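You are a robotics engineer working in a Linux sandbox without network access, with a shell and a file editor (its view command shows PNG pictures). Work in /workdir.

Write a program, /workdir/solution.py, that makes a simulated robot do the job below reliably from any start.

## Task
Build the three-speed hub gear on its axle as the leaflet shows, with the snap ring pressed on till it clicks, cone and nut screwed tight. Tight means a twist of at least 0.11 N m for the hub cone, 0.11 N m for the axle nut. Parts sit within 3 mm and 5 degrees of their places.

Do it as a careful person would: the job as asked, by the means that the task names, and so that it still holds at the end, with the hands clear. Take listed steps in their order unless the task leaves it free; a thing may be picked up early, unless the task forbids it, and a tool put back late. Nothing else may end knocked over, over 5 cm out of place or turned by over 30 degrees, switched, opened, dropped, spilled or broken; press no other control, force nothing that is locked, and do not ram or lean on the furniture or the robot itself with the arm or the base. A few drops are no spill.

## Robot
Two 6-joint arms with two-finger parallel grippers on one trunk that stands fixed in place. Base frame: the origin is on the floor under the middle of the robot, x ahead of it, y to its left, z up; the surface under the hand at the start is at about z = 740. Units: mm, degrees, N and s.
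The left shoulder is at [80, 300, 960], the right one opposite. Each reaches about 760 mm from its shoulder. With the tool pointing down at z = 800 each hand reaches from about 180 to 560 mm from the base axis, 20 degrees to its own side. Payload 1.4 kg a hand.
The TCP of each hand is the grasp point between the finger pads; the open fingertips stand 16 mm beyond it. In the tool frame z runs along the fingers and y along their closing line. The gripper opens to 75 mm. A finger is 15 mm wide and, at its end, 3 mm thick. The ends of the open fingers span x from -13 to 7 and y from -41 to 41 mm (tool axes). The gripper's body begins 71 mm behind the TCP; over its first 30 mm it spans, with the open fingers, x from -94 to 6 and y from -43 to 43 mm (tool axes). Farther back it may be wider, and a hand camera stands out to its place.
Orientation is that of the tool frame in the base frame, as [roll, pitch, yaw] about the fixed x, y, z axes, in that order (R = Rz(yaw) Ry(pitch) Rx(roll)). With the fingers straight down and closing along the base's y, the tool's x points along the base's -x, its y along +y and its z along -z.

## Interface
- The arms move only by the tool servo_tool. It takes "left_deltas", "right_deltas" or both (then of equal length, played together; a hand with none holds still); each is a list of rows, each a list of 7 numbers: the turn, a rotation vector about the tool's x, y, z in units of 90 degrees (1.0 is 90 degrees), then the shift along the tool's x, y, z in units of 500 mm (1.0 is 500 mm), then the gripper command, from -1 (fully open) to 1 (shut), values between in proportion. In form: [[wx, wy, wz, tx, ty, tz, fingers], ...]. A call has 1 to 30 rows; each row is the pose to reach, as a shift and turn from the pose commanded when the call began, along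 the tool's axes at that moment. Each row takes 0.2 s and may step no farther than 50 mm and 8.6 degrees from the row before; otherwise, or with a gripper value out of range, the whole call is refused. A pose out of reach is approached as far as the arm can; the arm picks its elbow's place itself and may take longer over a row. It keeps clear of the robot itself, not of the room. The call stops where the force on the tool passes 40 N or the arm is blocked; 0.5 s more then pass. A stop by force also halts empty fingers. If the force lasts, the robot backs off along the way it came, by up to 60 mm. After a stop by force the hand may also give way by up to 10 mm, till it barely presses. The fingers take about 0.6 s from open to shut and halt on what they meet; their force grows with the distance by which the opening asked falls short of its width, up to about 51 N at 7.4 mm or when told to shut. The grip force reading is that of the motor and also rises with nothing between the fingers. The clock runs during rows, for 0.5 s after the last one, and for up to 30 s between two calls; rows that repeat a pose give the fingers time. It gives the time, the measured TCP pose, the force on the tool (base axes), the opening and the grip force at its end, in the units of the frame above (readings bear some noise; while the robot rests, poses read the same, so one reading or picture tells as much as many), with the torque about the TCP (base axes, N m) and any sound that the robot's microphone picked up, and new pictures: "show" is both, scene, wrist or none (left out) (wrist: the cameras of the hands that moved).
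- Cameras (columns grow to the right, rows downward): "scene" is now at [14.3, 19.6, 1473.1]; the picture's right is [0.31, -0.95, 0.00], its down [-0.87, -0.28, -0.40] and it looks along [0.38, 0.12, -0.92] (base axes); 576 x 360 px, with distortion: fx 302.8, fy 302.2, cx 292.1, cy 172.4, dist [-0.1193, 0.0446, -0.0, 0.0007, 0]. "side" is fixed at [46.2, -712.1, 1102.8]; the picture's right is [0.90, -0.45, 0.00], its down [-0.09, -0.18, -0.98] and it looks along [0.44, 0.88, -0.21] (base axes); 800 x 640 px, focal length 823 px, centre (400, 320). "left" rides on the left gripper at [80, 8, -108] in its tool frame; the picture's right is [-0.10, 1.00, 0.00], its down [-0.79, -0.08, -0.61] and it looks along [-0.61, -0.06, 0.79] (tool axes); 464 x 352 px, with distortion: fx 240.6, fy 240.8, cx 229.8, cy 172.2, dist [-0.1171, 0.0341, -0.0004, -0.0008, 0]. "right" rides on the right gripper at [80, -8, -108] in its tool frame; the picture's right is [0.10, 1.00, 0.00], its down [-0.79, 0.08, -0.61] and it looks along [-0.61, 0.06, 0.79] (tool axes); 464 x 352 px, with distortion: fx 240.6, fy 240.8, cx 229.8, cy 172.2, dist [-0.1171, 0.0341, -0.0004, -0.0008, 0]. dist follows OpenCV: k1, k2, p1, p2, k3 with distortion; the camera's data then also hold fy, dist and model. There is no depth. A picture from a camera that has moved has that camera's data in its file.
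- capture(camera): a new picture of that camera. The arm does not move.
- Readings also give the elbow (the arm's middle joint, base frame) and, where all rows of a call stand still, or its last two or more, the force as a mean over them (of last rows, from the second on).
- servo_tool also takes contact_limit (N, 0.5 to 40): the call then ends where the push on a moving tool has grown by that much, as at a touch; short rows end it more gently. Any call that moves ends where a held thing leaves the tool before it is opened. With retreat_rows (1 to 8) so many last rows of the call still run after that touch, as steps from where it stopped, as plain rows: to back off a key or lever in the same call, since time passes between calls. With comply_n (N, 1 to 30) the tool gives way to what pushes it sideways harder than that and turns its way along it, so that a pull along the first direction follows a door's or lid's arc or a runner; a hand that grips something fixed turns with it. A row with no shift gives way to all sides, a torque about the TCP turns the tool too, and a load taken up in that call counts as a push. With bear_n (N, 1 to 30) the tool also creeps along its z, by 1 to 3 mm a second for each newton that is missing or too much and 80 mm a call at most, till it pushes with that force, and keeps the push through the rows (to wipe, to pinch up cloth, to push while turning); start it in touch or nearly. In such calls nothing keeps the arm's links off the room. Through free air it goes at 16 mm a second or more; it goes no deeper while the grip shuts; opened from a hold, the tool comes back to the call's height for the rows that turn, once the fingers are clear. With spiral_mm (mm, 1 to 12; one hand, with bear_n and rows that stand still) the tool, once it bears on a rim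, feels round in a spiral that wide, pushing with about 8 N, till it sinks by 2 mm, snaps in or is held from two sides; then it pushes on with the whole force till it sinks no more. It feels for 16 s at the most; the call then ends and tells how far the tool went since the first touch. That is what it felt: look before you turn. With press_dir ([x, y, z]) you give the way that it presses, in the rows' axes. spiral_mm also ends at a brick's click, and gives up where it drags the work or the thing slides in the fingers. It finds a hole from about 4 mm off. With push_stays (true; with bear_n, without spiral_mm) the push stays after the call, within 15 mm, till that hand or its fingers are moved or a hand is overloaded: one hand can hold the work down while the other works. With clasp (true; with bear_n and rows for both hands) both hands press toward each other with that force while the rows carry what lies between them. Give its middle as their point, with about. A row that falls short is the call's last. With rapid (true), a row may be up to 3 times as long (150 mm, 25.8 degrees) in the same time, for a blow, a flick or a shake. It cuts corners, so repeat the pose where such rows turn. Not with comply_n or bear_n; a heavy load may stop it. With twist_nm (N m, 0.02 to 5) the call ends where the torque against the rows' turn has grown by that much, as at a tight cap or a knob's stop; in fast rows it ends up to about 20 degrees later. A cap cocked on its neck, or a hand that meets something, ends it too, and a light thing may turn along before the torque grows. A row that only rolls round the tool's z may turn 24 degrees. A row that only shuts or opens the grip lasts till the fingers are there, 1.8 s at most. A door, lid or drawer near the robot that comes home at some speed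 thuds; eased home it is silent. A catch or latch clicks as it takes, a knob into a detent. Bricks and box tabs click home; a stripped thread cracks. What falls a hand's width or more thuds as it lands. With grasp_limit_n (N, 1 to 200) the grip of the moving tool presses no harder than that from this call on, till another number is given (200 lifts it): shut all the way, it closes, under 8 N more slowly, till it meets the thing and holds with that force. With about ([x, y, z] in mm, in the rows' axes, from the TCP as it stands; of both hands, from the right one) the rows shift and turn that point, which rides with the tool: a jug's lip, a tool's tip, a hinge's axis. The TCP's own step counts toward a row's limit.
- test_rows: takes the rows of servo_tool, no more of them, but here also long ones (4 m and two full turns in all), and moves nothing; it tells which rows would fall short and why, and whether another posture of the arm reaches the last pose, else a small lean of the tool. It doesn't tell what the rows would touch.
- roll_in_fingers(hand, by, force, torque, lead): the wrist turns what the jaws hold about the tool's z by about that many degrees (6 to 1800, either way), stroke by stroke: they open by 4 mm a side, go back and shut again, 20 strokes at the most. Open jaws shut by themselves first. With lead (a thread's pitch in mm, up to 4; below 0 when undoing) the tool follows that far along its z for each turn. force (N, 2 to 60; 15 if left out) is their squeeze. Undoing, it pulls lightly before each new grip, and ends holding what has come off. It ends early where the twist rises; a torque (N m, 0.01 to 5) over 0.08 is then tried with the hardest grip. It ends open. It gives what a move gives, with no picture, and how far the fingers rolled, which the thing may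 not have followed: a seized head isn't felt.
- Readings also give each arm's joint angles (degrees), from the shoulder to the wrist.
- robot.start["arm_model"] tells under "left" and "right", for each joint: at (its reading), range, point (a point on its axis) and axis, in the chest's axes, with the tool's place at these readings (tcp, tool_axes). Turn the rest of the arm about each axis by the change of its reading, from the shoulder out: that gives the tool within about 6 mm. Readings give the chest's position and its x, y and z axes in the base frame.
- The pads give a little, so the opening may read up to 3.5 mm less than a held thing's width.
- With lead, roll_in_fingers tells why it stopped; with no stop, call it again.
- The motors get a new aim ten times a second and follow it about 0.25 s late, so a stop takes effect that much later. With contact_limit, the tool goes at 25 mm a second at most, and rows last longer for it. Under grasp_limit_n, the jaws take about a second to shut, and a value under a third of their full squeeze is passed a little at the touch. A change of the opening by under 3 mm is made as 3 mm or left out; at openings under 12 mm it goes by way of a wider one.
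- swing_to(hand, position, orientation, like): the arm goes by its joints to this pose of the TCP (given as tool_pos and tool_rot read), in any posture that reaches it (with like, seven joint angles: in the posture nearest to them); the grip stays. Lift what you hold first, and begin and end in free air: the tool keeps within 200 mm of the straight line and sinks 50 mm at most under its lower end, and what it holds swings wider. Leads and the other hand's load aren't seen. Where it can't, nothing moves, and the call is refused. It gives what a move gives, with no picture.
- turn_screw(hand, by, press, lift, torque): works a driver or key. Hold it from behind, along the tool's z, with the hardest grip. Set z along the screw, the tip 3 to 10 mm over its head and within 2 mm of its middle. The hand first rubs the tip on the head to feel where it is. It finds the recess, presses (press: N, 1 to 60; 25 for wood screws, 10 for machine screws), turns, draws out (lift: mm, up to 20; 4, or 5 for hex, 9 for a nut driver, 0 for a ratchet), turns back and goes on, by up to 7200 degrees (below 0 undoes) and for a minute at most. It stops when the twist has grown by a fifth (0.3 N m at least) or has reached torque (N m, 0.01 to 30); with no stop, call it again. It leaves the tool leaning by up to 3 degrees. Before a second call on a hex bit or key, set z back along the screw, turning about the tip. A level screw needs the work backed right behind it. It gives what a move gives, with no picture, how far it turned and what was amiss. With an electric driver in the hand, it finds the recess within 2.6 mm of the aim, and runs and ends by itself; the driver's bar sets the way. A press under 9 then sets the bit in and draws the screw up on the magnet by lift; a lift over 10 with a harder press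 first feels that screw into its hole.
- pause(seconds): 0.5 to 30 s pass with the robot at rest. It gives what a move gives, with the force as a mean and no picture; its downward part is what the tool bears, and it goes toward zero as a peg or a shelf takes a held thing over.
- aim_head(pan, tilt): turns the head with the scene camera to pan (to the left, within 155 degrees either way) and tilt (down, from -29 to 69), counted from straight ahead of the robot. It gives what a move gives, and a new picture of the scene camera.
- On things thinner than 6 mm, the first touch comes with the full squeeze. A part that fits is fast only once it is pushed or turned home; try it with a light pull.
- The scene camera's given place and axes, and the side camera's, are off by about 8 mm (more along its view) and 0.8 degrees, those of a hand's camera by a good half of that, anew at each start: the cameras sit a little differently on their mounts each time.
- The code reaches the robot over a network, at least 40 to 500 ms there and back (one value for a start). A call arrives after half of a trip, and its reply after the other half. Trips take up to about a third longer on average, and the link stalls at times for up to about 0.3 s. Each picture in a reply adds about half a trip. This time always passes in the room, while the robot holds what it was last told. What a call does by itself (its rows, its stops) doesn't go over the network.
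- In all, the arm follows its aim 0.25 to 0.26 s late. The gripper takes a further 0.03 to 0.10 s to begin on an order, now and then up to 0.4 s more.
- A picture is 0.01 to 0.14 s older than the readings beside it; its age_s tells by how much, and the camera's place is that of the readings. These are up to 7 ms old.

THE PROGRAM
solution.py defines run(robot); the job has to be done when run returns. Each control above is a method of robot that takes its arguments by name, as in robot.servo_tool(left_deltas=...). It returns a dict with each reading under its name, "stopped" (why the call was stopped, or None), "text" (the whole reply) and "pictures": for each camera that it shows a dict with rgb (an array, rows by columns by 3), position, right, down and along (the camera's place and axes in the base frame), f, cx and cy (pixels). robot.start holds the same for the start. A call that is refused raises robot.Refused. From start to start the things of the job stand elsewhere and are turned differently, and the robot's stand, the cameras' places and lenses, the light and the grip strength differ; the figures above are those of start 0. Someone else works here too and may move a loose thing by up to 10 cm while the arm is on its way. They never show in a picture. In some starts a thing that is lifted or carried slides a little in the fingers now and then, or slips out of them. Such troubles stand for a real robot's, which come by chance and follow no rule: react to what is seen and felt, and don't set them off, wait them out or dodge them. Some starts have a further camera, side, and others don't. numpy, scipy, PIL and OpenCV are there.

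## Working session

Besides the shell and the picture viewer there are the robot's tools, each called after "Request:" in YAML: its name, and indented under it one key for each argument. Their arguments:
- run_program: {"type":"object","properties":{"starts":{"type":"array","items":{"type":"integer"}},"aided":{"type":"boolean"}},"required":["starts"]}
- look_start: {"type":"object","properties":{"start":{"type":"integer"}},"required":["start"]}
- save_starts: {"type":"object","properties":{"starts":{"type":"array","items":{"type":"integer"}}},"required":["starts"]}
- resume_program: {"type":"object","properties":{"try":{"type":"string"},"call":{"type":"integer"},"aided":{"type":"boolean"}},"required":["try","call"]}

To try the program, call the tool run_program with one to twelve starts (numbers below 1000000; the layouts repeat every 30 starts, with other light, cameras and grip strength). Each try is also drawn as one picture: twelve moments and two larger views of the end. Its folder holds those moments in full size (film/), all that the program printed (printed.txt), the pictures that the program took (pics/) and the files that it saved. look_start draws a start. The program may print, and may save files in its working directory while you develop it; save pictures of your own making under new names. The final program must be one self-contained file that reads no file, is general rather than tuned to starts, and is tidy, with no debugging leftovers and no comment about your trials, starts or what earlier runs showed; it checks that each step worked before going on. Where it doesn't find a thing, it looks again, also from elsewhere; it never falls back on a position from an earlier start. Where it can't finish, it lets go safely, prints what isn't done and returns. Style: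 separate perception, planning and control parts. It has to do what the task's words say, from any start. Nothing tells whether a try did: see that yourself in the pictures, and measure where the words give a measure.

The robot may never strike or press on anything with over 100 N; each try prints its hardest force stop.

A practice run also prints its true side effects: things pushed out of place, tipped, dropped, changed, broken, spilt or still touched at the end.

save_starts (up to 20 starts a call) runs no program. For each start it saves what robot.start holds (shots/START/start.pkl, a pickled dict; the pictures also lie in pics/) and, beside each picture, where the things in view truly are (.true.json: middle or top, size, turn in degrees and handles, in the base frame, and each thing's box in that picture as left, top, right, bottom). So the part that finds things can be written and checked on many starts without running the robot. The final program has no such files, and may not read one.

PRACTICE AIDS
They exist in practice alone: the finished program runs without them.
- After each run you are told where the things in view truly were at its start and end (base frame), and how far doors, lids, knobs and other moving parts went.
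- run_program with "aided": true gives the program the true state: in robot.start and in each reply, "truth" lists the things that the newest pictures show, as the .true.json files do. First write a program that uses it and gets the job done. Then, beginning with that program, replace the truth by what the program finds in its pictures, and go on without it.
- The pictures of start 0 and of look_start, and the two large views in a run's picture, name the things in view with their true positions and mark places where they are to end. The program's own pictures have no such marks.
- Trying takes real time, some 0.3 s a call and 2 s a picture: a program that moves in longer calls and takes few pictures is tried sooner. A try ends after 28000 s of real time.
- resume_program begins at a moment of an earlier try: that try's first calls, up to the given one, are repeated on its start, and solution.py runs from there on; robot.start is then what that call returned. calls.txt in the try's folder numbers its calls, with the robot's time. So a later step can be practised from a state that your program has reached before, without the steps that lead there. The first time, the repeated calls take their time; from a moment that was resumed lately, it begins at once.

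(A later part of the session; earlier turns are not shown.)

```bash
cd /workdir && wc -l src/* dev/*.py && cat build.py
```

```text
    13 src/00_head.py
   122 src/10_geometry.py
    83 src/20_kinematics.py
   126 src/30_shapes.py
    52 src/32_models.py
   101 src/34_parts.py
    45 src/36_leaflet.py
   290 src/40_vision.py
    46 src/42_colour.py
   126 src/45_calibration.py
   119 src/47_finding.py
   212 src/48_survey.py
   112 src/49_gauging.py
   275 src/50_planning.py
   159 src/60_arm.py
   314 src/70_handling.py
    40 dev/base.py
    59 dev/devkit.py
    19 dev/dimfit.py
    56 dev/dims.py
    67 dev/dv.py
    11 dev/ed.py
    51 dev/fing.py
    17 dev/fx.py
    14 dev/fxall.py
    31 dev/geo1.py
    22 dev/geo2.py
    27 dev/kerr.py
    56 dev/kerr2.py
    29 dev/kin.py
  2256 dev/lib.py
    11 dev/mont.py
    15 dev/plot.py
    13 dev/sn.py
    10 dev/steps.py
    14 dev/stiff.py
    23 dev/t1.py
     8 dev/t2.py
    15 dev/t3.py
    22 dev/t4.py
    48 dev/t5.py
    20 dev/t6.py
    13 dev/t7.py
     9 dev/t8.py
    13 dev/t9.py
    34 dev/tray.py
    33 dev/truecam.py
   126 dev/vis.py
     9 dev/x1.py
    22 dev/x2.py
    20 dev/x3.py
    13 dev/x4.py
    16 dev/x5.py
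     9 dev/x6.py
    39 dev/x_ctl.py
    14 dev/x_sweep.py
  5519 total
#!/usr/bin/env python3
import sys,glob
s=''.join(open(f).read() for f in sorted(glob.glob('/workdir/src/*.py'))).rstrip()+'\n'
kit='\n\n'+open('/workdir/dev/devkit.py').read()
open('/workdir/dev/lib.py','w').write(s+kit)
if sys.argv[1:]:s+=kit
for f in sys.argv[1:]: s+='\n\n'+open('/workdir/dev/'+f).read()
compile(s,'solution.py','exec')
open('/workdir/solution.py','w').write(s)
```

```bash
cd /workdir && cat src/70_handling.py
```

```text
# ---------------------------------------------------------------------------
# Control: taking parts and setting them down
# ---------------------------------------------------------------------------

SWEEP = [(240, 945, -10, [(-45, 0), (-10, 0), (25, -10), (60, -25)]),
         (370, 940, -3, [(68, -25), (42, -10), (15, 25), (-12, 0), (-40, 0)]),
         (470, 930, 15, [(-25, 0), (0, -10), (20, 25), (44, -10)])]


SEARCH = [(-0.8, 0), (-0.8, 0), (-1.1, 0.5), (-1.1, -0.5), (0, 0), (-2, 0), (-0.8, 1.1), (-0.8, -1.1)] * 2


class Hands:
    """Both arms, with what they know of the bench."""

    def __init__(self, robot):
        self.arms = [Arm(robot, "left"), Arm(robot, "right")]
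        self.arms[0].other, self.arms[1].other = self.arms[::-1]
        self.bench = self.planner = self.background = None

    def sweep(self):
        views = []
        for arm in self.arms:
            for reach, height, pitch, bearings in SWEEP:
                for inward, twisted in bearings:
                    arm.swing(arm.outlook(inward, reach, height, pitch, twisted))
                    views.append(arm.look())
            arm.swing(arm.rest)
        return views

    def get_acquainted(self):
        for arm in self.arms:
            arm.reset(arm.rest)
        views = self.sweep()
        for arm in self.arms:
            arm.body.find_mount([view.picture for view in views if view.own.body is arm.body][::2], Arm.WIDE)
        self.bench = Bench(calibrate([arm.body for arm in self.arms], [view.update() for view in views]))
        self.planner = Planner(self.bench, self.arms)
        self.bench.take_stock(views)

    def travel(self, arm, joints):
        load = None if arm.load is None else apply(arm.hold, np.concatenate(arm.load.kind.shape.hulls))
        route = self.planner.route(arm, joints, load)
        arm.reset(arm.aim)
        arm.swing(*route)

    def retire(self, arm):
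        if np.abs(arm.aim - arm.rest).max() > 3:
            self.travel(arm, arm.rest)

    def locate(self, part, views, doubt):
        """Fits a part at rest to views of one hand; the hand may be off by some millimetres in height too."""
        kind, pose, others = part.kind, part.pose, self.bench.bodies([part])
        if part in self.bench.on_tray:
            self.register_on_tray(views, part)
        for view in views:
            view.slack, view.attention = 0.05 if view is views[-1] else 0.8, np.float32(view.clear)
        if doubt > 3:
            turns = np.arange(0, 180, 12) if part.lying or kind is PAWL else np.arange(0, kind.period, 12) if kind in (NUT, CLUTCH) else [0]
            pose = seek_resting(kind.shape, [turned(pose, UP * turn, part.middle) for turn in turns], views, doubt, others)
        poses = [pose] + [turned(pose, UP * 180, apply(pose, UP * kind.height / 2))] * (part.lying and kind is PAWL)
        fits = [fit(kind.shape, pose, spread((doubt, doubt, 1.5), (0.4, 0.4, 8), pose), views, others, (4, 3, 2, 2)) for pose in poses]
        found = max(fits, key=lambda found: found.score)
        part.pose = by_marks(kind, found.pose, views[:2], others)[0] if kind.marks else found.pose
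        note("locate", part, views, found.score, None, np.array([one.score for one in fits]))
        return found.score

    def register_on_tray(self, views, part):
        """Corrects the views by the tray; the last one keeps its place, and the tray moves to suit it."""
        shape, tray = joined([(TRAY, self.bench.tray)] + [one.body for one in self.bench.on_tray], self.bench.tray), self.bench.tray
        seen = [sight(view.update(), shape, tray, 3).pose for view in views]
        for view, pose in zip(views, seen):
            view.pose = seen[-1] @ inv(pose) @ view.pose

    def close_in(self, part, way):
        """Brings the open fingers down round a part by sight, unless it proves to be turned otherwise than thought."""
        arm, planned, pitch = way.arm, azimuth_of(way.pick), round(pitch_of(way.pick))
        self.retire(arm.other)
        hover = arm.body.joints(raised(way.pick, HOVER))
        aside = self.planner.vantage(arm, hover)
        self.travel(arm, hover + aside)
        arm.grip(way.opening)
        arm.swing(hover + 0.85 * aside)
        views = [arm.look()]
        arm.swing(hover)
        for attempt in range(6):
            views.append(arm.look())
            if self.locate(part, views, 2 if attempt else 10) < 0.4:
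                raise Setback(f"the {part.kind.name} is not where it was")
            azimuth = min(grasp_azimuths(part, pitch), key=lambda azimuth: abs(wrap(azimuth - planned)))
            if abs(wrap(azimuth - planned)) > 20:
                arm.swing(hover)
                return False
            tool = grasp(part, azimuth, pitch)
            miss = rot(-UP * azimuth) @ (apply(arm.tool, FINGERTIP[0]) - apply(tool, FINGERTIP[0]))
            note("closing in", miss)
            if (np.abs(miss) < np.array([2.2, 1.8, 5 if part.lying else 1.1]) + 0.4 * max(0, attempt - 2)).all():
                return True
            if not attempt:
                arm.glide(raised(tool, HOVER))
                arm.settle(raised(tool, 16), 1.5)
                continue
            if attempt > 1 and miss[2] < 2.5 and not part.lying:
                arm.learn(0.3)
            arm.trace([raised(tool, height) for height in (10, 10, 7, 4, 2, 0.7, 0)])
        raise Setback(f"the fingers do not get round the {part.kind.name}")

    def take(self, part, way):
        """Grips a part and lifts it, unless the way has to be planned anew."""
        arm, grip = way.arm, GRIPS[part.kind]
        if not self.close_in(part, way):
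            return False
        arm.hold = inv(arm.tool) @ part.pose
        arm.hold[1, 3] = 0
        arm.grip(0, grasp_limit_n=14 if part.lying else grip.force)
        note("gripped", arm.opening, grip.width)
        if not -3.6 < arm.opening - grip.width < 2.5:
            raise Setback(f"the fingers missed the {part.kind.name}")
        arm.load = part
        (self.bench.on_tray if part in self.bench.on_tray else self.bench.loose).remove(part)
        arm.glide(raised(arm.goal, HOVER))
        arm.learn(0.5)
        return True

    def set_down(self, arm, tool):
        """Lowers the held part, at a tool pose, till it rests on the bench."""
        part = arm.load
        tool = raised(tool, TABLE - apply(tool @ arm.hold, np.concatenate(part.kind.shape.hulls))[:, 2].min())
        self.retire(arm.other)
        self.travel(arm, arm.body.joints(raised(tool, HOVER)))
        arm.settle(raised(tool, 10), 1.5)
        yielding = UP + 0.7 * math.sin(math.radians(2 * pitch_of(tool))) * direction(azimuth_of(tool))
        for height in np.arange(3, -10, -1.0):
            arm.glide(raised(tool, height), 15)
            note("down", height, (arm.tool @ arm.hold - tool @ arm.hold)[:3, 3])
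            if (arm.tool @ arm.hold - raised(tool, height) @ arm.hold)[:3, 3] @ yielding > 1.8:
                break
        part.pose = settled(part.kind, arm.tool @ arm.hold)
        self.let_go(arm, HOVER)
        self.bench.loose.append(part)

    def gauge(self, arm, free=(), known=True):
        """Measures the held part and the free parts of the stack; gives the hold with the hand's own error in it."""
        part, views = arm.load, [arm.look(), arm.other.look(still=True)]
        views[1].attend(self.background, [one.body for one in self.bench.built])
        gauge = Gauge(self.bench, views, apply(arm.tool, FINGERTIP[0]), free)
        good = gauge.measure(part, arm.hold, known)
        note("gauge", part or free[-1], views, gauge.riders[part or free[-1]].score, None if good else gauge.riders[part or free[-1]].pose, "|", np.array([rider.score for rider in gauge.riders.values()]), round(gauge.fingers.score, 2), "" if part is None else (inv(gauge.tool) @ gauge.riders[part].pose)[:3, 3].round(1), *[(untwist(one.pose)[[0, 1, 2, 5]] - np.r_[self.bench.axle, 0]).round(1) for one in free if one is not free[-1] or part])
        if not good:
            raise Setback("the parts at the axle do not look as they should")
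        if part is not None:
            arm.hold = inv(gauge.tool) @ part.pose
            return inv(arm.tool) @ part.pose

    def watch(self, arm, tools, heights):
        """Brings the idle arm to where it sees the axle while this one works at the tool poses."""
        points = self.bench.axle + np.outer(heights, UP)
        joints = self.planner.lookout(arm.other, tools, points)
        if arm.other.opening > 20:
            arm.other.grip(0)
        self.travel(arm.other, joints)
        self.background = arm.other.look()
        if arm.load is not None:
            self.background.blockers.append((arm.load.kind.shape, arm.tool @ arm.hold))

    def turn(self, arm, part, angle):
        """Turns a part on the axle, stroke by stroke."""
        grip = GRIPS[part.kind]
        strokes = ((one, self.planner.stroke(one, part, pitch)) for one in (arm, arm.other) for pitch in pitches_for(part.kind))
        arm, (low, high, tool) = next(((one, found) for one, found in strokes if found and found[1] - found[0] >= 30))
        count = math.ceil(abs(angle) / (high - low))
        arc = (low + high) / 2 + angle / count * (eased(math.ceil(abs(angle) / count / 3) + 2) - 0.5)
        start = (low + high - angle / count) / 2
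        note("turn", arm.side, angle, low, high, count)
        self.retire(arm.other)
        self.travel(arm, arm.body.joints(raised(tool(start), AXLE_TOP + TABLE - part.pose[2, 3])))
        arm.grip(wide_for(part.kind))
        for stroke in range(count):
            if stroke:
                arm.trace([tool(azimuth) for azimuth in arc[::-2]])
            arm.settle(tool(start), 1.5)
            arm.grip(0, grasp_limit_n=15)
            before = azimuth_of(arm.tool)
            note("gripped", arm.opening, grip.width)
            arm.trace([tool(azimuth) for azimuth in arc])
            self.bench.move(part, turned(part.pose, UP * wrap(azimuth_of(arm.tool) - before), part.pose[:3, 3]))
            note("turned", untwist(inv(arm.goal) @ arm.tool), yaw_of(part.pose))
            arm.grip(wide_for(part.kind))
        arm.glide(raised(arm.goal, AXLE_TOP + TABLE - part.pose[2, 3]), 100)

    def present(self, arm, step, hold):
        """An empty site of the step that the arm can reach with this hold, turned toward it if need be."""
        for _ in range(3):
            sites, room = self.bench.sites(step), self.planner.room()
            for site in sites:
                if self.planner.placing(arm, room, site, hold) is not None:
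                    return site
            if not sites[0].eccentric:
                break
            facing = heading(arm.chain.base - self.bench.axle)
            angle = min((wrap(facing - heading(site.seat()[:3, 3] - self.bench.axle)) for site in sites), key=abs)
            self.turn(arm, sites[0].movable[0], angle - np.clip(angle, -15, 15))
        raise Setback(f"the {step.kind.name} cannot be brought to its place")

    def bring(self, arm, site):
        """Carries the held part over the axle and gauges it there, under the other hand's eye; gives the hold."""
        step, place = site.step, self.planner.placing(arm, self.planner.room([arm.load]), site, arm.hold)
        if place is None:
            raise Setback(f"the {step.kind.name} is held so that it cannot be seated")
        above = AXLE_TOP + 12 - step.height
        waiting = shifted(raised(place, above + 14), direction(azimuth_of(place)) * -35)
        self.travel(arm, arm.body.joints(waiting))
        self.watch(arm, [waiting] + [raised(place, height) for height in (above, above / 2, 0)], (30, step.height, AXLE_TOP + 20))
        arm.glide(raised(place, above))
        hold = self.gauge(arm, site.movable, known=False)
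        note("hold", untwist(arm.hold)[:3], untwist(inv(grasp(Part(step.kind, np.eye(4)), 0, pitch_of(arm.tool))))[:3])
        return hold

    def line_up(self, arm, tool, within):
        """Comes down to just above a tool pose, again and again till the readings put the part within so much of it."""
        for _ in range(6):
            arm.trace([raised(tool, 7)] * 2 + [raised(tool, height) for height in (5, 3.5, 2.5)])
            miss = rot(-UP * azimuth_of(tool)) @ (arm.tool @ arm.hold - raised(tool, 2.5) @ arm.hold)[:3, 3]
            note("lined", miss)
            if (np.abs(miss) < (1.3 * within, within, 1.5)).all():
                return
            arm.learn(0.2 if norm(miss) < 2 else 0.4)

    def enter(self, arm, site, entry, hold):
        """Gets the held part's foot past a height at which the fit becomes tight; gives the hold."""
        part = arm.load

        def tool(height, offset=(0, 0)):
            aside = rot(UP * azimuth_of(arm.goal)) @ (*offset, 0)
            return shifted(site.seat(yaw_of(part.pose), entry + height), aside) @ inv(hold)

        if site.eccentric:
            arm.glide(tool(part.pose[2, 3] - TABLE - entry - 3, (-5, 0)))
            arm.glide(tool(9, (-5, 0)))
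        for attempt, offset in enumerate(SEARCH):
            if attempt or part.pose[2, 3] - TABLE > entry + 20:
                arm.glide(tool(5, offset), 30)
                hold = self.gauge(arm, site.movable)
            self.line_up(arm, tool(0, offset), 0.7)
            arm.trace([tool(height, offset) for height in (1.5, 0.5, -0.5, -1.5, -2.5, -3.5)])
            reached = rot(-UP * azimuth_of(arm.goal)) @ (arm.tool @ hold - tool(0) @ hold)[:3, 3]
            note("ENTER", part.kind.name, entry, reached, arm.reply[arm.side + "_wrist_force"])
            if reached[2] < -1.2:
                found = self.gauge(arm, site.movable)
                miss = (part.pose - tool(0) @ hold)[:3, 3]
                if miss[2] < -1.5 and norm(miss[:2]) < 3:
                    return found
        raise Setback(f"the {part.kind.name} does not go in")

    def sink(self, arm, site, height, hold):
        """Lowers the held part bit by bit to a height; gives the height at which it rests."""
        start = (arm.goal @ hold)[2, 3] - TABLE
        for goal in np.linspace(start, height, math.ceil(abs(start - height) / 8) + 1)[1:]:
            arm.glide(site.seat(yaw_of(arm.load.pose), goal) @ inv(hold), 20)
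            if (arm.tool @ hold)[2, 3] - TABLE > goal + 3.5:
                break
        return (arm.tool @ hold)[2, 3] - TABLE

    def lower(self, arm, site, hold):
        """Lowers the held part through its fits on to its seat."""
        part, step = arm.load, site.step
        for entry in step.entries:
            hold = self.enter(arm, site, entry, hold)
        for _ in range(3):
            height = self.sink(arm, site, step.height - 1, hold)
            seat = site.seat(yaw_of(part.pose))
            note("SEAT", part.kind.name, (arm.tool @ hold - seat)[:3, 3], arm.reply[arm.side + "_wrist_force"])
            if height < step.height + 2:
                part.pose = seat
                return
            hold = self.enter(arm, site, max(height, step.height + 3.5), hold)
        raise Setback(f"the {part.kind.name} does not go home")

    def let_go(self, arm, rise):
        arm.trim = np.zeros(6)
        arm.trace([arm.tool] * 2)
        arm.grip(loose_for(arm.load.kind))
        arm.load = None
        arm.glide(raised(arm.goal, rise), 40)

    def mount(self, step):
        """Fetches one part of a step and seats it."""
        site = self.bench.sites(step)[0]
        parts = sorted((part for part in self.bench.on_tray + self.bench.loose if part.kind is step.kind), key=lambda part: part.lying)
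        part, way = next(((part, way) for part in parts if not part.lying for way in [self.planner.way(part, site)] if way), (parts[0], None))
        if way is None:
            way = self.planner.detour(part, site)
            note("detour", step.kind.name, way.arm.side, pitch_of(way.pick), self.planner.askew(way.arm, way.pick), way.place[:3, 3], self.planner.askew(way.arm, way.place), way.opening)
            if self.take(part, way):
                self.set_down(way.arm, way.place)
            checkpoint(f"moved{Dev.calls}")
            return
        arm = way.arm
        note("way", step.kind.name, arm.side, pitch_of(way.pick), self.planner.askew(arm, way.pick), self.planner.askew(arm, way.place))
        site = self.present(arm, step, inv(way.pick) @ part.pose)
        if self.take(part, way):
            hold = self.bring(arm, site)
            checkpoint(f"over{len(self.bench.built)}", (arm, site, hold))
            self.finish(arm, site, hold)

    def finish(self, arm, site, hold):
        part, step = arm.load, site.step
        self.lower(arm, site, hold)
        self.let_go(arm, 25)
        part.carrier = site.carrier if site.eccentric or step.period else None
        self.bench.built.append(part)
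        self.gauge(arm, [*part.carriers[::-1], part])
        arm.glide(raised(arm.goal, max(0, AXLE_TOP - 15 - step.height)), 100)
        checkpoint(f"built{len(self.bench.built) - 1}")
```

```bash
cd /workdir && cat src/00_head.py src/10_geometry.py src/20_kinematics.py src/30_shapes.py
```

```text
"""Builds the three-speed hub gear on its axle."""

import collections
import functools
import itertools
import math

import cv2
import numpy as np
from scipy.linalg import block_diag
from scipy.spatial import ConvexHull, cKDTree
from scipy.spatial.transform import Rotation

# ---------------------------------------------------------------------------
# Geometry: millimetres and degrees, poses as 4 x 4 matrices
# ---------------------------------------------------------------------------

TABLE = 740.0
UP = np.array([0.0, 0.0, 1.0])


def rot(vector):
    """Rotation matrix of a rotation vector."""
    return cv2.Rodrigues(np.radians(np.asarray(vector, float)))[0]


def rotvec(R):
    """Rotation vector of a rotation matrix."""
    w = np.array([R[2, 1] - R[1, 2], R[0, 2] - R[2, 0], R[1, 0] - R[0, 1]]) / 2
    sine, cosine = np.linalg.norm(w), (np.trace(R) - 1) / 2
    if sine < 1e-4 and cosine < 0:
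        return np.degrees(cv2.Rodrigues(R)[0].ravel())
    return np.degrees(w * (np.arctan2(sine, cosine) / sine if sine > 1e-12 else 1))


def frame(position=(0, 0, 0), R=None):
    T = np.eye(4)
    T[:3, 3] = position
    if R is not None:
        T[:3, :3] = R
    return T


def twist(x):
    """Pose of a shift x[:3] and a rotation vector x[3:]."""
    return frame(x[:3], rot(x[3:6]))


def untwist(T):
    return np.r_[T[:3, 3], rotvec(T[:3, :3])]


def inv(T):
    return np.linalg.inv(T)


def apply(T, points):
    return np.asarray(points, float) @ T[:3, :3].T + T[:3, 3]


def shifted(T, shift):
    """T moved along the axes of the base frame."""
    return frame(shift) @ T


def raised(T, height):
    return shifted(T, UP * height)


def turned(T, vector, about):
    """T turned by a rotation vector about a point of the base frame."""
    return frame(about, rot(vector)) @ frame(-np.asarray(about, float)) @ T


def between(A, B, part):
    """The pose that lies the given part of the way from A to B."""
    R = A[:3, :3] @ rot(rotvec(A[:3, :3].T @ B[:3, :3]) * part)
    return frame(A[:3, 3] + (B[:3, 3] - A[:3, 3]) * part, R)


def upright(position, yaw=0.0):
    return frame(position, rot(UP * yaw))


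def leaning(position, azimuth, pitch):
    """Tool pose with a level closing line, the fingers leaning out by pitch toward azimuth."""
    return frame(position, rot(UP * azimuth) @ rot((0, -pitch, 0)) @ np.diag([-1.0, 1.0, -1.0]))


def heading(vector):
    return np.degrees(np.arctan2(vector[1], vector[0]))


def direction(azimuth):
    return rot(UP * azimuth)[:, 0]


def yaw_of(T):
    return np.degrees(np.arctan2(T[1, 0] - T[0, 1], T[0, 0] + T[1, 1]))


def tilt_of(T):
    return np.degrees(np.arccos(np.clip(T[2, 2], -1, 1)))


def azimuth_of(tool):
    return heading(tool[:3, 1]) - 90


def pitch_of(tool):
    return np.degrees(np.arctan2(tool[:3, 2] @ direction(azimuth_of(tool)), -tool[2, 2]))


def wrap(angle, period=360.0):
    return (angle + period / 2) % period - period / 2


def norm(vector):
    return float(np.linalg.norm(vector))


def unit(vector):
    return vector / norm(vector)


def ngon(radius, corners, phase=0.0, centre=(0, 0)):
    angles = np.radians(phase) + np.arange(corners) * 2 * np.pi / corners
    return np.c_[np.cos(angles), np.sin(angles)] * radius + centre


def rectangle(length, width, centre=(0, 0), yaw=0.0):
    corners = np.array([[1, 1], [-1, 1], [-1, -1], [1, -1]]) * (length / 2, width / 2)
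    return corners @ rot(UP * yaw)[:2, :2].T + centre


# ---------------------------------------------------------------------------
# Kinematics
# ---------------------------------------------------------------------------

class Chain:
    """Nominal kinematics of one arm. Joints: swivel, shoulder, elbow, wrist pitch, yaw and roll."""

    AXES = (2, 1, 1, 1, 0, 2)
    MASSES = np.array([0.0, 1.47, 0.98, 0.47, 0.40, 0.70])

    def __init__(self, model, chest):
        real = [i for i, axis in enumerate(model["axis"]) if norm(axis) > 0.5]
        points = np.array(model["point"])[real] + chest
        axes = np.array(model["axis"])[real]
        tool = frame(np.array(model["tcp"]) + chest, rot(rotvec(np.array(model["tool_axes"]).T)))
        wrist = points[5] + axes[5] * np.dot(points[4] - points[5], axes[5])
        self.base = np.r_[points[0, :2], points[1, 2]]
        self.links = np.zeros((6, 3))
        self.links[0] = self.base
        self.links[1, 0] = norm(points[1] - self.base)
        self.links[2:5, 2] = [norm(points[2] - points[1]), norm(points[3] - points[2]), norm(wrist - points[3])]
        self.tip = -apply(inv(tool), wrist)
        self.centres = np.r_[self.links[1:] / 2, [UP * 0.45 * self.tip[2]]]
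        at = self.joints(tool)
        signs = np.sign([np.dot(T[:3, k], a) for T, k, a in zip(self.frames(at), self.AXES, axes)])
        travel = np.array(model["range"])[real] - np.array(model["at"])[real, None]
        self.limits = np.sort(at[:, None] + signs[:, None] * travel, axis=1)
        self.limits[2, 0] = 0.0

    def frames(self, q):
        """Frames of the six links and of the tool."""
        T, out = np.eye(4), []
        for link, axis, angle in zip(self.links, self.AXES, np.radians(q)):
            i, j = (axis + 1) % 3, (axis + 2) % 3
            step = frame(link)
            step[i, i] = step[j, j] = math.cos(angle)
            step[j, i] = math.sin(angle)
            step[i, j] = -step[j, i]
            T = T @ step
            out.append(T)
        return np.array(out + [T @ frame(self.tip)])

    def tool(self, q):
        return self.frames(q)[6]

    def joints(self, T):
        """Joint angles for a tool pose; out of reach the elbow comes out straight."""
        wrist = T[:3, 3] - T[:3, :3] @ self.tip - self.base
        swivel = math.atan2(wrist[1], wrist[0])
        cos, sin = math.cos(swivel), math.sin(swivel)
        ahead, aside = cos * T[0] + sin * T[1], cos * T[1] - sin * T[0]
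        lean = math.atan2(ahead[2], T[2, 2]) % (2 * math.pi)
        upper, fore, hand = self.links[2:5, 2]
        out = math.hypot(wrist[0], wrist[1]) - self.links[1, 0] - hand * math.sin(lean)
        up = wrist[2] - hand * math.cos(lean)
        elbow = math.acos(min(1, max(-1, (out ** 2 + up ** 2 - upper ** 2 - fore ** 2) / (2 * upper * fore))))
        shoulder = math.atan2(out, up) - math.atan2(fore * math.sin(elbow), upper + fore * math.cos(elbow))
        yaw = -math.asin(min(1, max(-1, aside[2])))
        return np.degrees([swivel, shoulder, elbow, lean - shoulder - elbow, yaw, math.atan2(aside[0], aside[1])])

    def margin(self, q):
        """Degrees between the joints and their nearest limit."""
        return min((q - self.limits[:, 0]).min(), (self.limits[:, 1] - q).min())

    def axes(self, frames):
        return frames[np.arange(6), :3, self.AXES]

    def gravity(self, q):
        """Torque (N m) of the arm's own weight about each joint."""
        frames = self.frames(q)
        centres = np.einsum("nij,nj->ni", frames[:6, :3, :3], self.centres) + frames[:6, :3, 3]
        mass = np.cumsum(self.MASSES[::-1])[::-1]
        moment = np.cumsum((centres * self.MASSES[:, None])[::-1], axis=0)[::-1] - mass[:, None] * frames[:6, :3, 3]
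        axes = self.axes(frames)
        return 9.81e-3 * (moment[:, 0] * axes[:, 1] - moment[:, 1] * axes[:, 0])

    def torques(self, q, force, moment=(0, 0, 0)):
        """Joint torques (N m) with which the TCP exerts a force and a moment."""
        frames = self.frames(q)
        levers = (frames[6, :3, 3] - frames[:6, :3, 3]) / 1000
        return (self.axes(frames) * (np.cross(levers, force) + moment)).sum(1)


# ---------------------------------------------------------------------------
# Models of the things, in their own frames (z up, origin under the middle)
# ---------------------------------------------------------------------------

class Shape:
    """Upright cylinders and convex solids, with sample points on the edges that a camera can see."""

    def __init__(self, spacing=1.5):
        self.spacing = spacing
        self.points = np.zeros((0, 3))
        self.tangents = np.zeros((0, 3))
        self.cylinders = []
        self.solids = []

    def _samples(self, length, least):
        return max(least, round(length / self.spacing))

    def _edge(self, points, tangents):
        self.points = np.r_[self.points, points]
        self.tangents = np.r_[self.tangents, tangents]
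        return self

    def line(self, start, end):
        span = np.subtract(end, start)
        n = self._samples(norm(span), 1)
        return self._edge(start + np.outer((np.arange(n) + 0.5) / n, span), np.tile(span / norm(span), (n, 1)))

    def circle(self, radius, z, centre=(0, 0)):
        x, y = ngon(1, self._samples(2 * np.pi * radius, 10)).T
        return self._edge(np.c_[x, y, 0 * x] * radius + (*centre, z), np.c_[-y, x, 0 * x])

    def outline(self, corners, z):
        for start, end in zip(corners, np.roll(corners, -1, 0)):
            self.line(np.r_[start, z], np.r_[end, z])
        return self

    def cylinder(self, radius, low, high, centre=(0, 0), rims=(True, True), flanks=True):
        self.cylinders.append((*centre, radius, low, high, self._samples(high - low, 2) if flanks else 0))
        for z, seen in zip((low, high), rims):
            if seen:
                self.circle(radius, z, centre)
        return self

    def solid(self, corners):
        """A convex body that hides things but has no edges of its own."""
        corners = np.asarray(corners, float)
        self.solids.append((np.unique(ConvexHull(corners).equations.round(4), axis=0), corners))
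        return self

    def prism(self, corners, low, high):
        self.solid([(*corner, z) for corner in corners for z in (low, high)])
        for corner in corners:
            self.line(np.r_[corner, low], np.r_[corner, high])
        return self.outline(corners, low).outline(corners, high)

    def join(self, other, pose):
        """Adds another shape that stands upright at the pose."""
        for x, y, radius, low, high, n in other.cylinders:
            self.cylinders.append((*apply(pose, (x, y, 0))[:2], radius, low + pose[2, 3], high + pose[2, 3],
                                   n and self._samples(high - low, 2)))
        for _, corners in other.solids:
            self.solid(apply(pose, corners))
        some = slice(None, None, max(1, round(self.spacing / other.spacing)))
        return self._edge(apply(pose, other.points[some]), other.tangents[some] @ pose[:3, :3].T)

    def edges(self, eye):
        """Points and tangents of all edges, with the cylinders' flanks as seen from eye."""
        points, tangents = [self.points], [self.tangents]
        for x, y, radius, low, high, n in self.cylinders:
            toward = math.atan2(eye[1] - y, eye[0] - x)
            spread = math.acos(min(1, radius / max(1e-6, math.hypot(eye[0] - x, eye[1] - y))))
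            for angle in (toward + spread, toward - spread):
                foot = (x + radius * math.cos(angle), y + radius * math.sin(angle), low)
                points.append(foot + np.outer((np.arange(n) + 0.5) / max(n, 1), UP * (high - low)))
                tangents.append(np.tile(UP, (n, 1)))
        return np.concatenate(points), np.concatenate(tangents)

    def hides(self, points, eye, grow):
        """Which of the points the shape, grown by so much, hides from eye."""
        rays, hidden = eye - points, np.zeros(len(points), bool)
        with np.errstate(all="ignore"):
            a = (rays[:, :2] ** 2).sum(1)
            for x, y, radius, low, high, _ in self.cylinders:
                offsets = points[:, :2] - (x, y)
                b = (offsets * rays[:, :2]).sum(1)
                root = np.sqrt(b * b - a * ((offsets ** 2).sum(1) - (radius + grow) ** 2))
                under, over = (low - grow - points[:, 2]) / rays[:, 2], (high + grow - points[:, 2]) / rays[:, 2]
                enter = np.maximum(np.maximum((-b - root) / a, np.minimum(under, over)), 0)
                hidden |= enter < np.minimum(np.minimum((-b + root) / a, np.maximum(under, over)), 1)
            for planes, _ in self.solids:
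                slopes = rays @ planes[:, :3].T
                cuts = (grow - planes[:, 3] - points @ planes[:, :3].T) / slopes
                hidden |= np.where(slopes < 0, cuts, 0).max(1, initial=0) < np.where(slopes >= 0, cuts, 1).min(1, initial=1)
        return hidden

    def hulls(self):
        """The corners of each convex body."""
        rounds = [np.array([(*corner, z) for corner in ngon(radius, 24, 0, (x, y)) for z in (low, high)])
                  for x, y, radius, low, high, _ in self.cylinders]
        return rounds + [corners for _, corners in self.solids]

    def cloud(self):
        """Points all over the surface."""
        points = []
        for corners in self.hulls:
            step = np.clip(np.ptp(corners, axis=0).max() / 20, 2.5, 14)
            for a, b, c in corners[ConvexHull(corners).simplices]:
                n = math.ceil(max(norm(b - a), norm(c - a), norm(c - b)) / step)
                i, j = np.triu_indices(n + 1)
                points.append(a + np.outer(i / n, b - a) + np.outer(1 - j / n, c - a))
        points = np.concatenate(points)
        step = np.clip(np.ptp(points, axis=0).max() / 50, 2, 12)
        return points[np.unique((points / step).round(), axis=0, return_index=True)[1]]


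class Outline(Shape):
    """A shape of which only the edges against the background count."""

    def edges(self, eye):
        points, tangents = super().edges(eye)
        rim = ~self.hides(2 * points - eye, eye, -0.1)
        return points[rim], tangents[rim]
```

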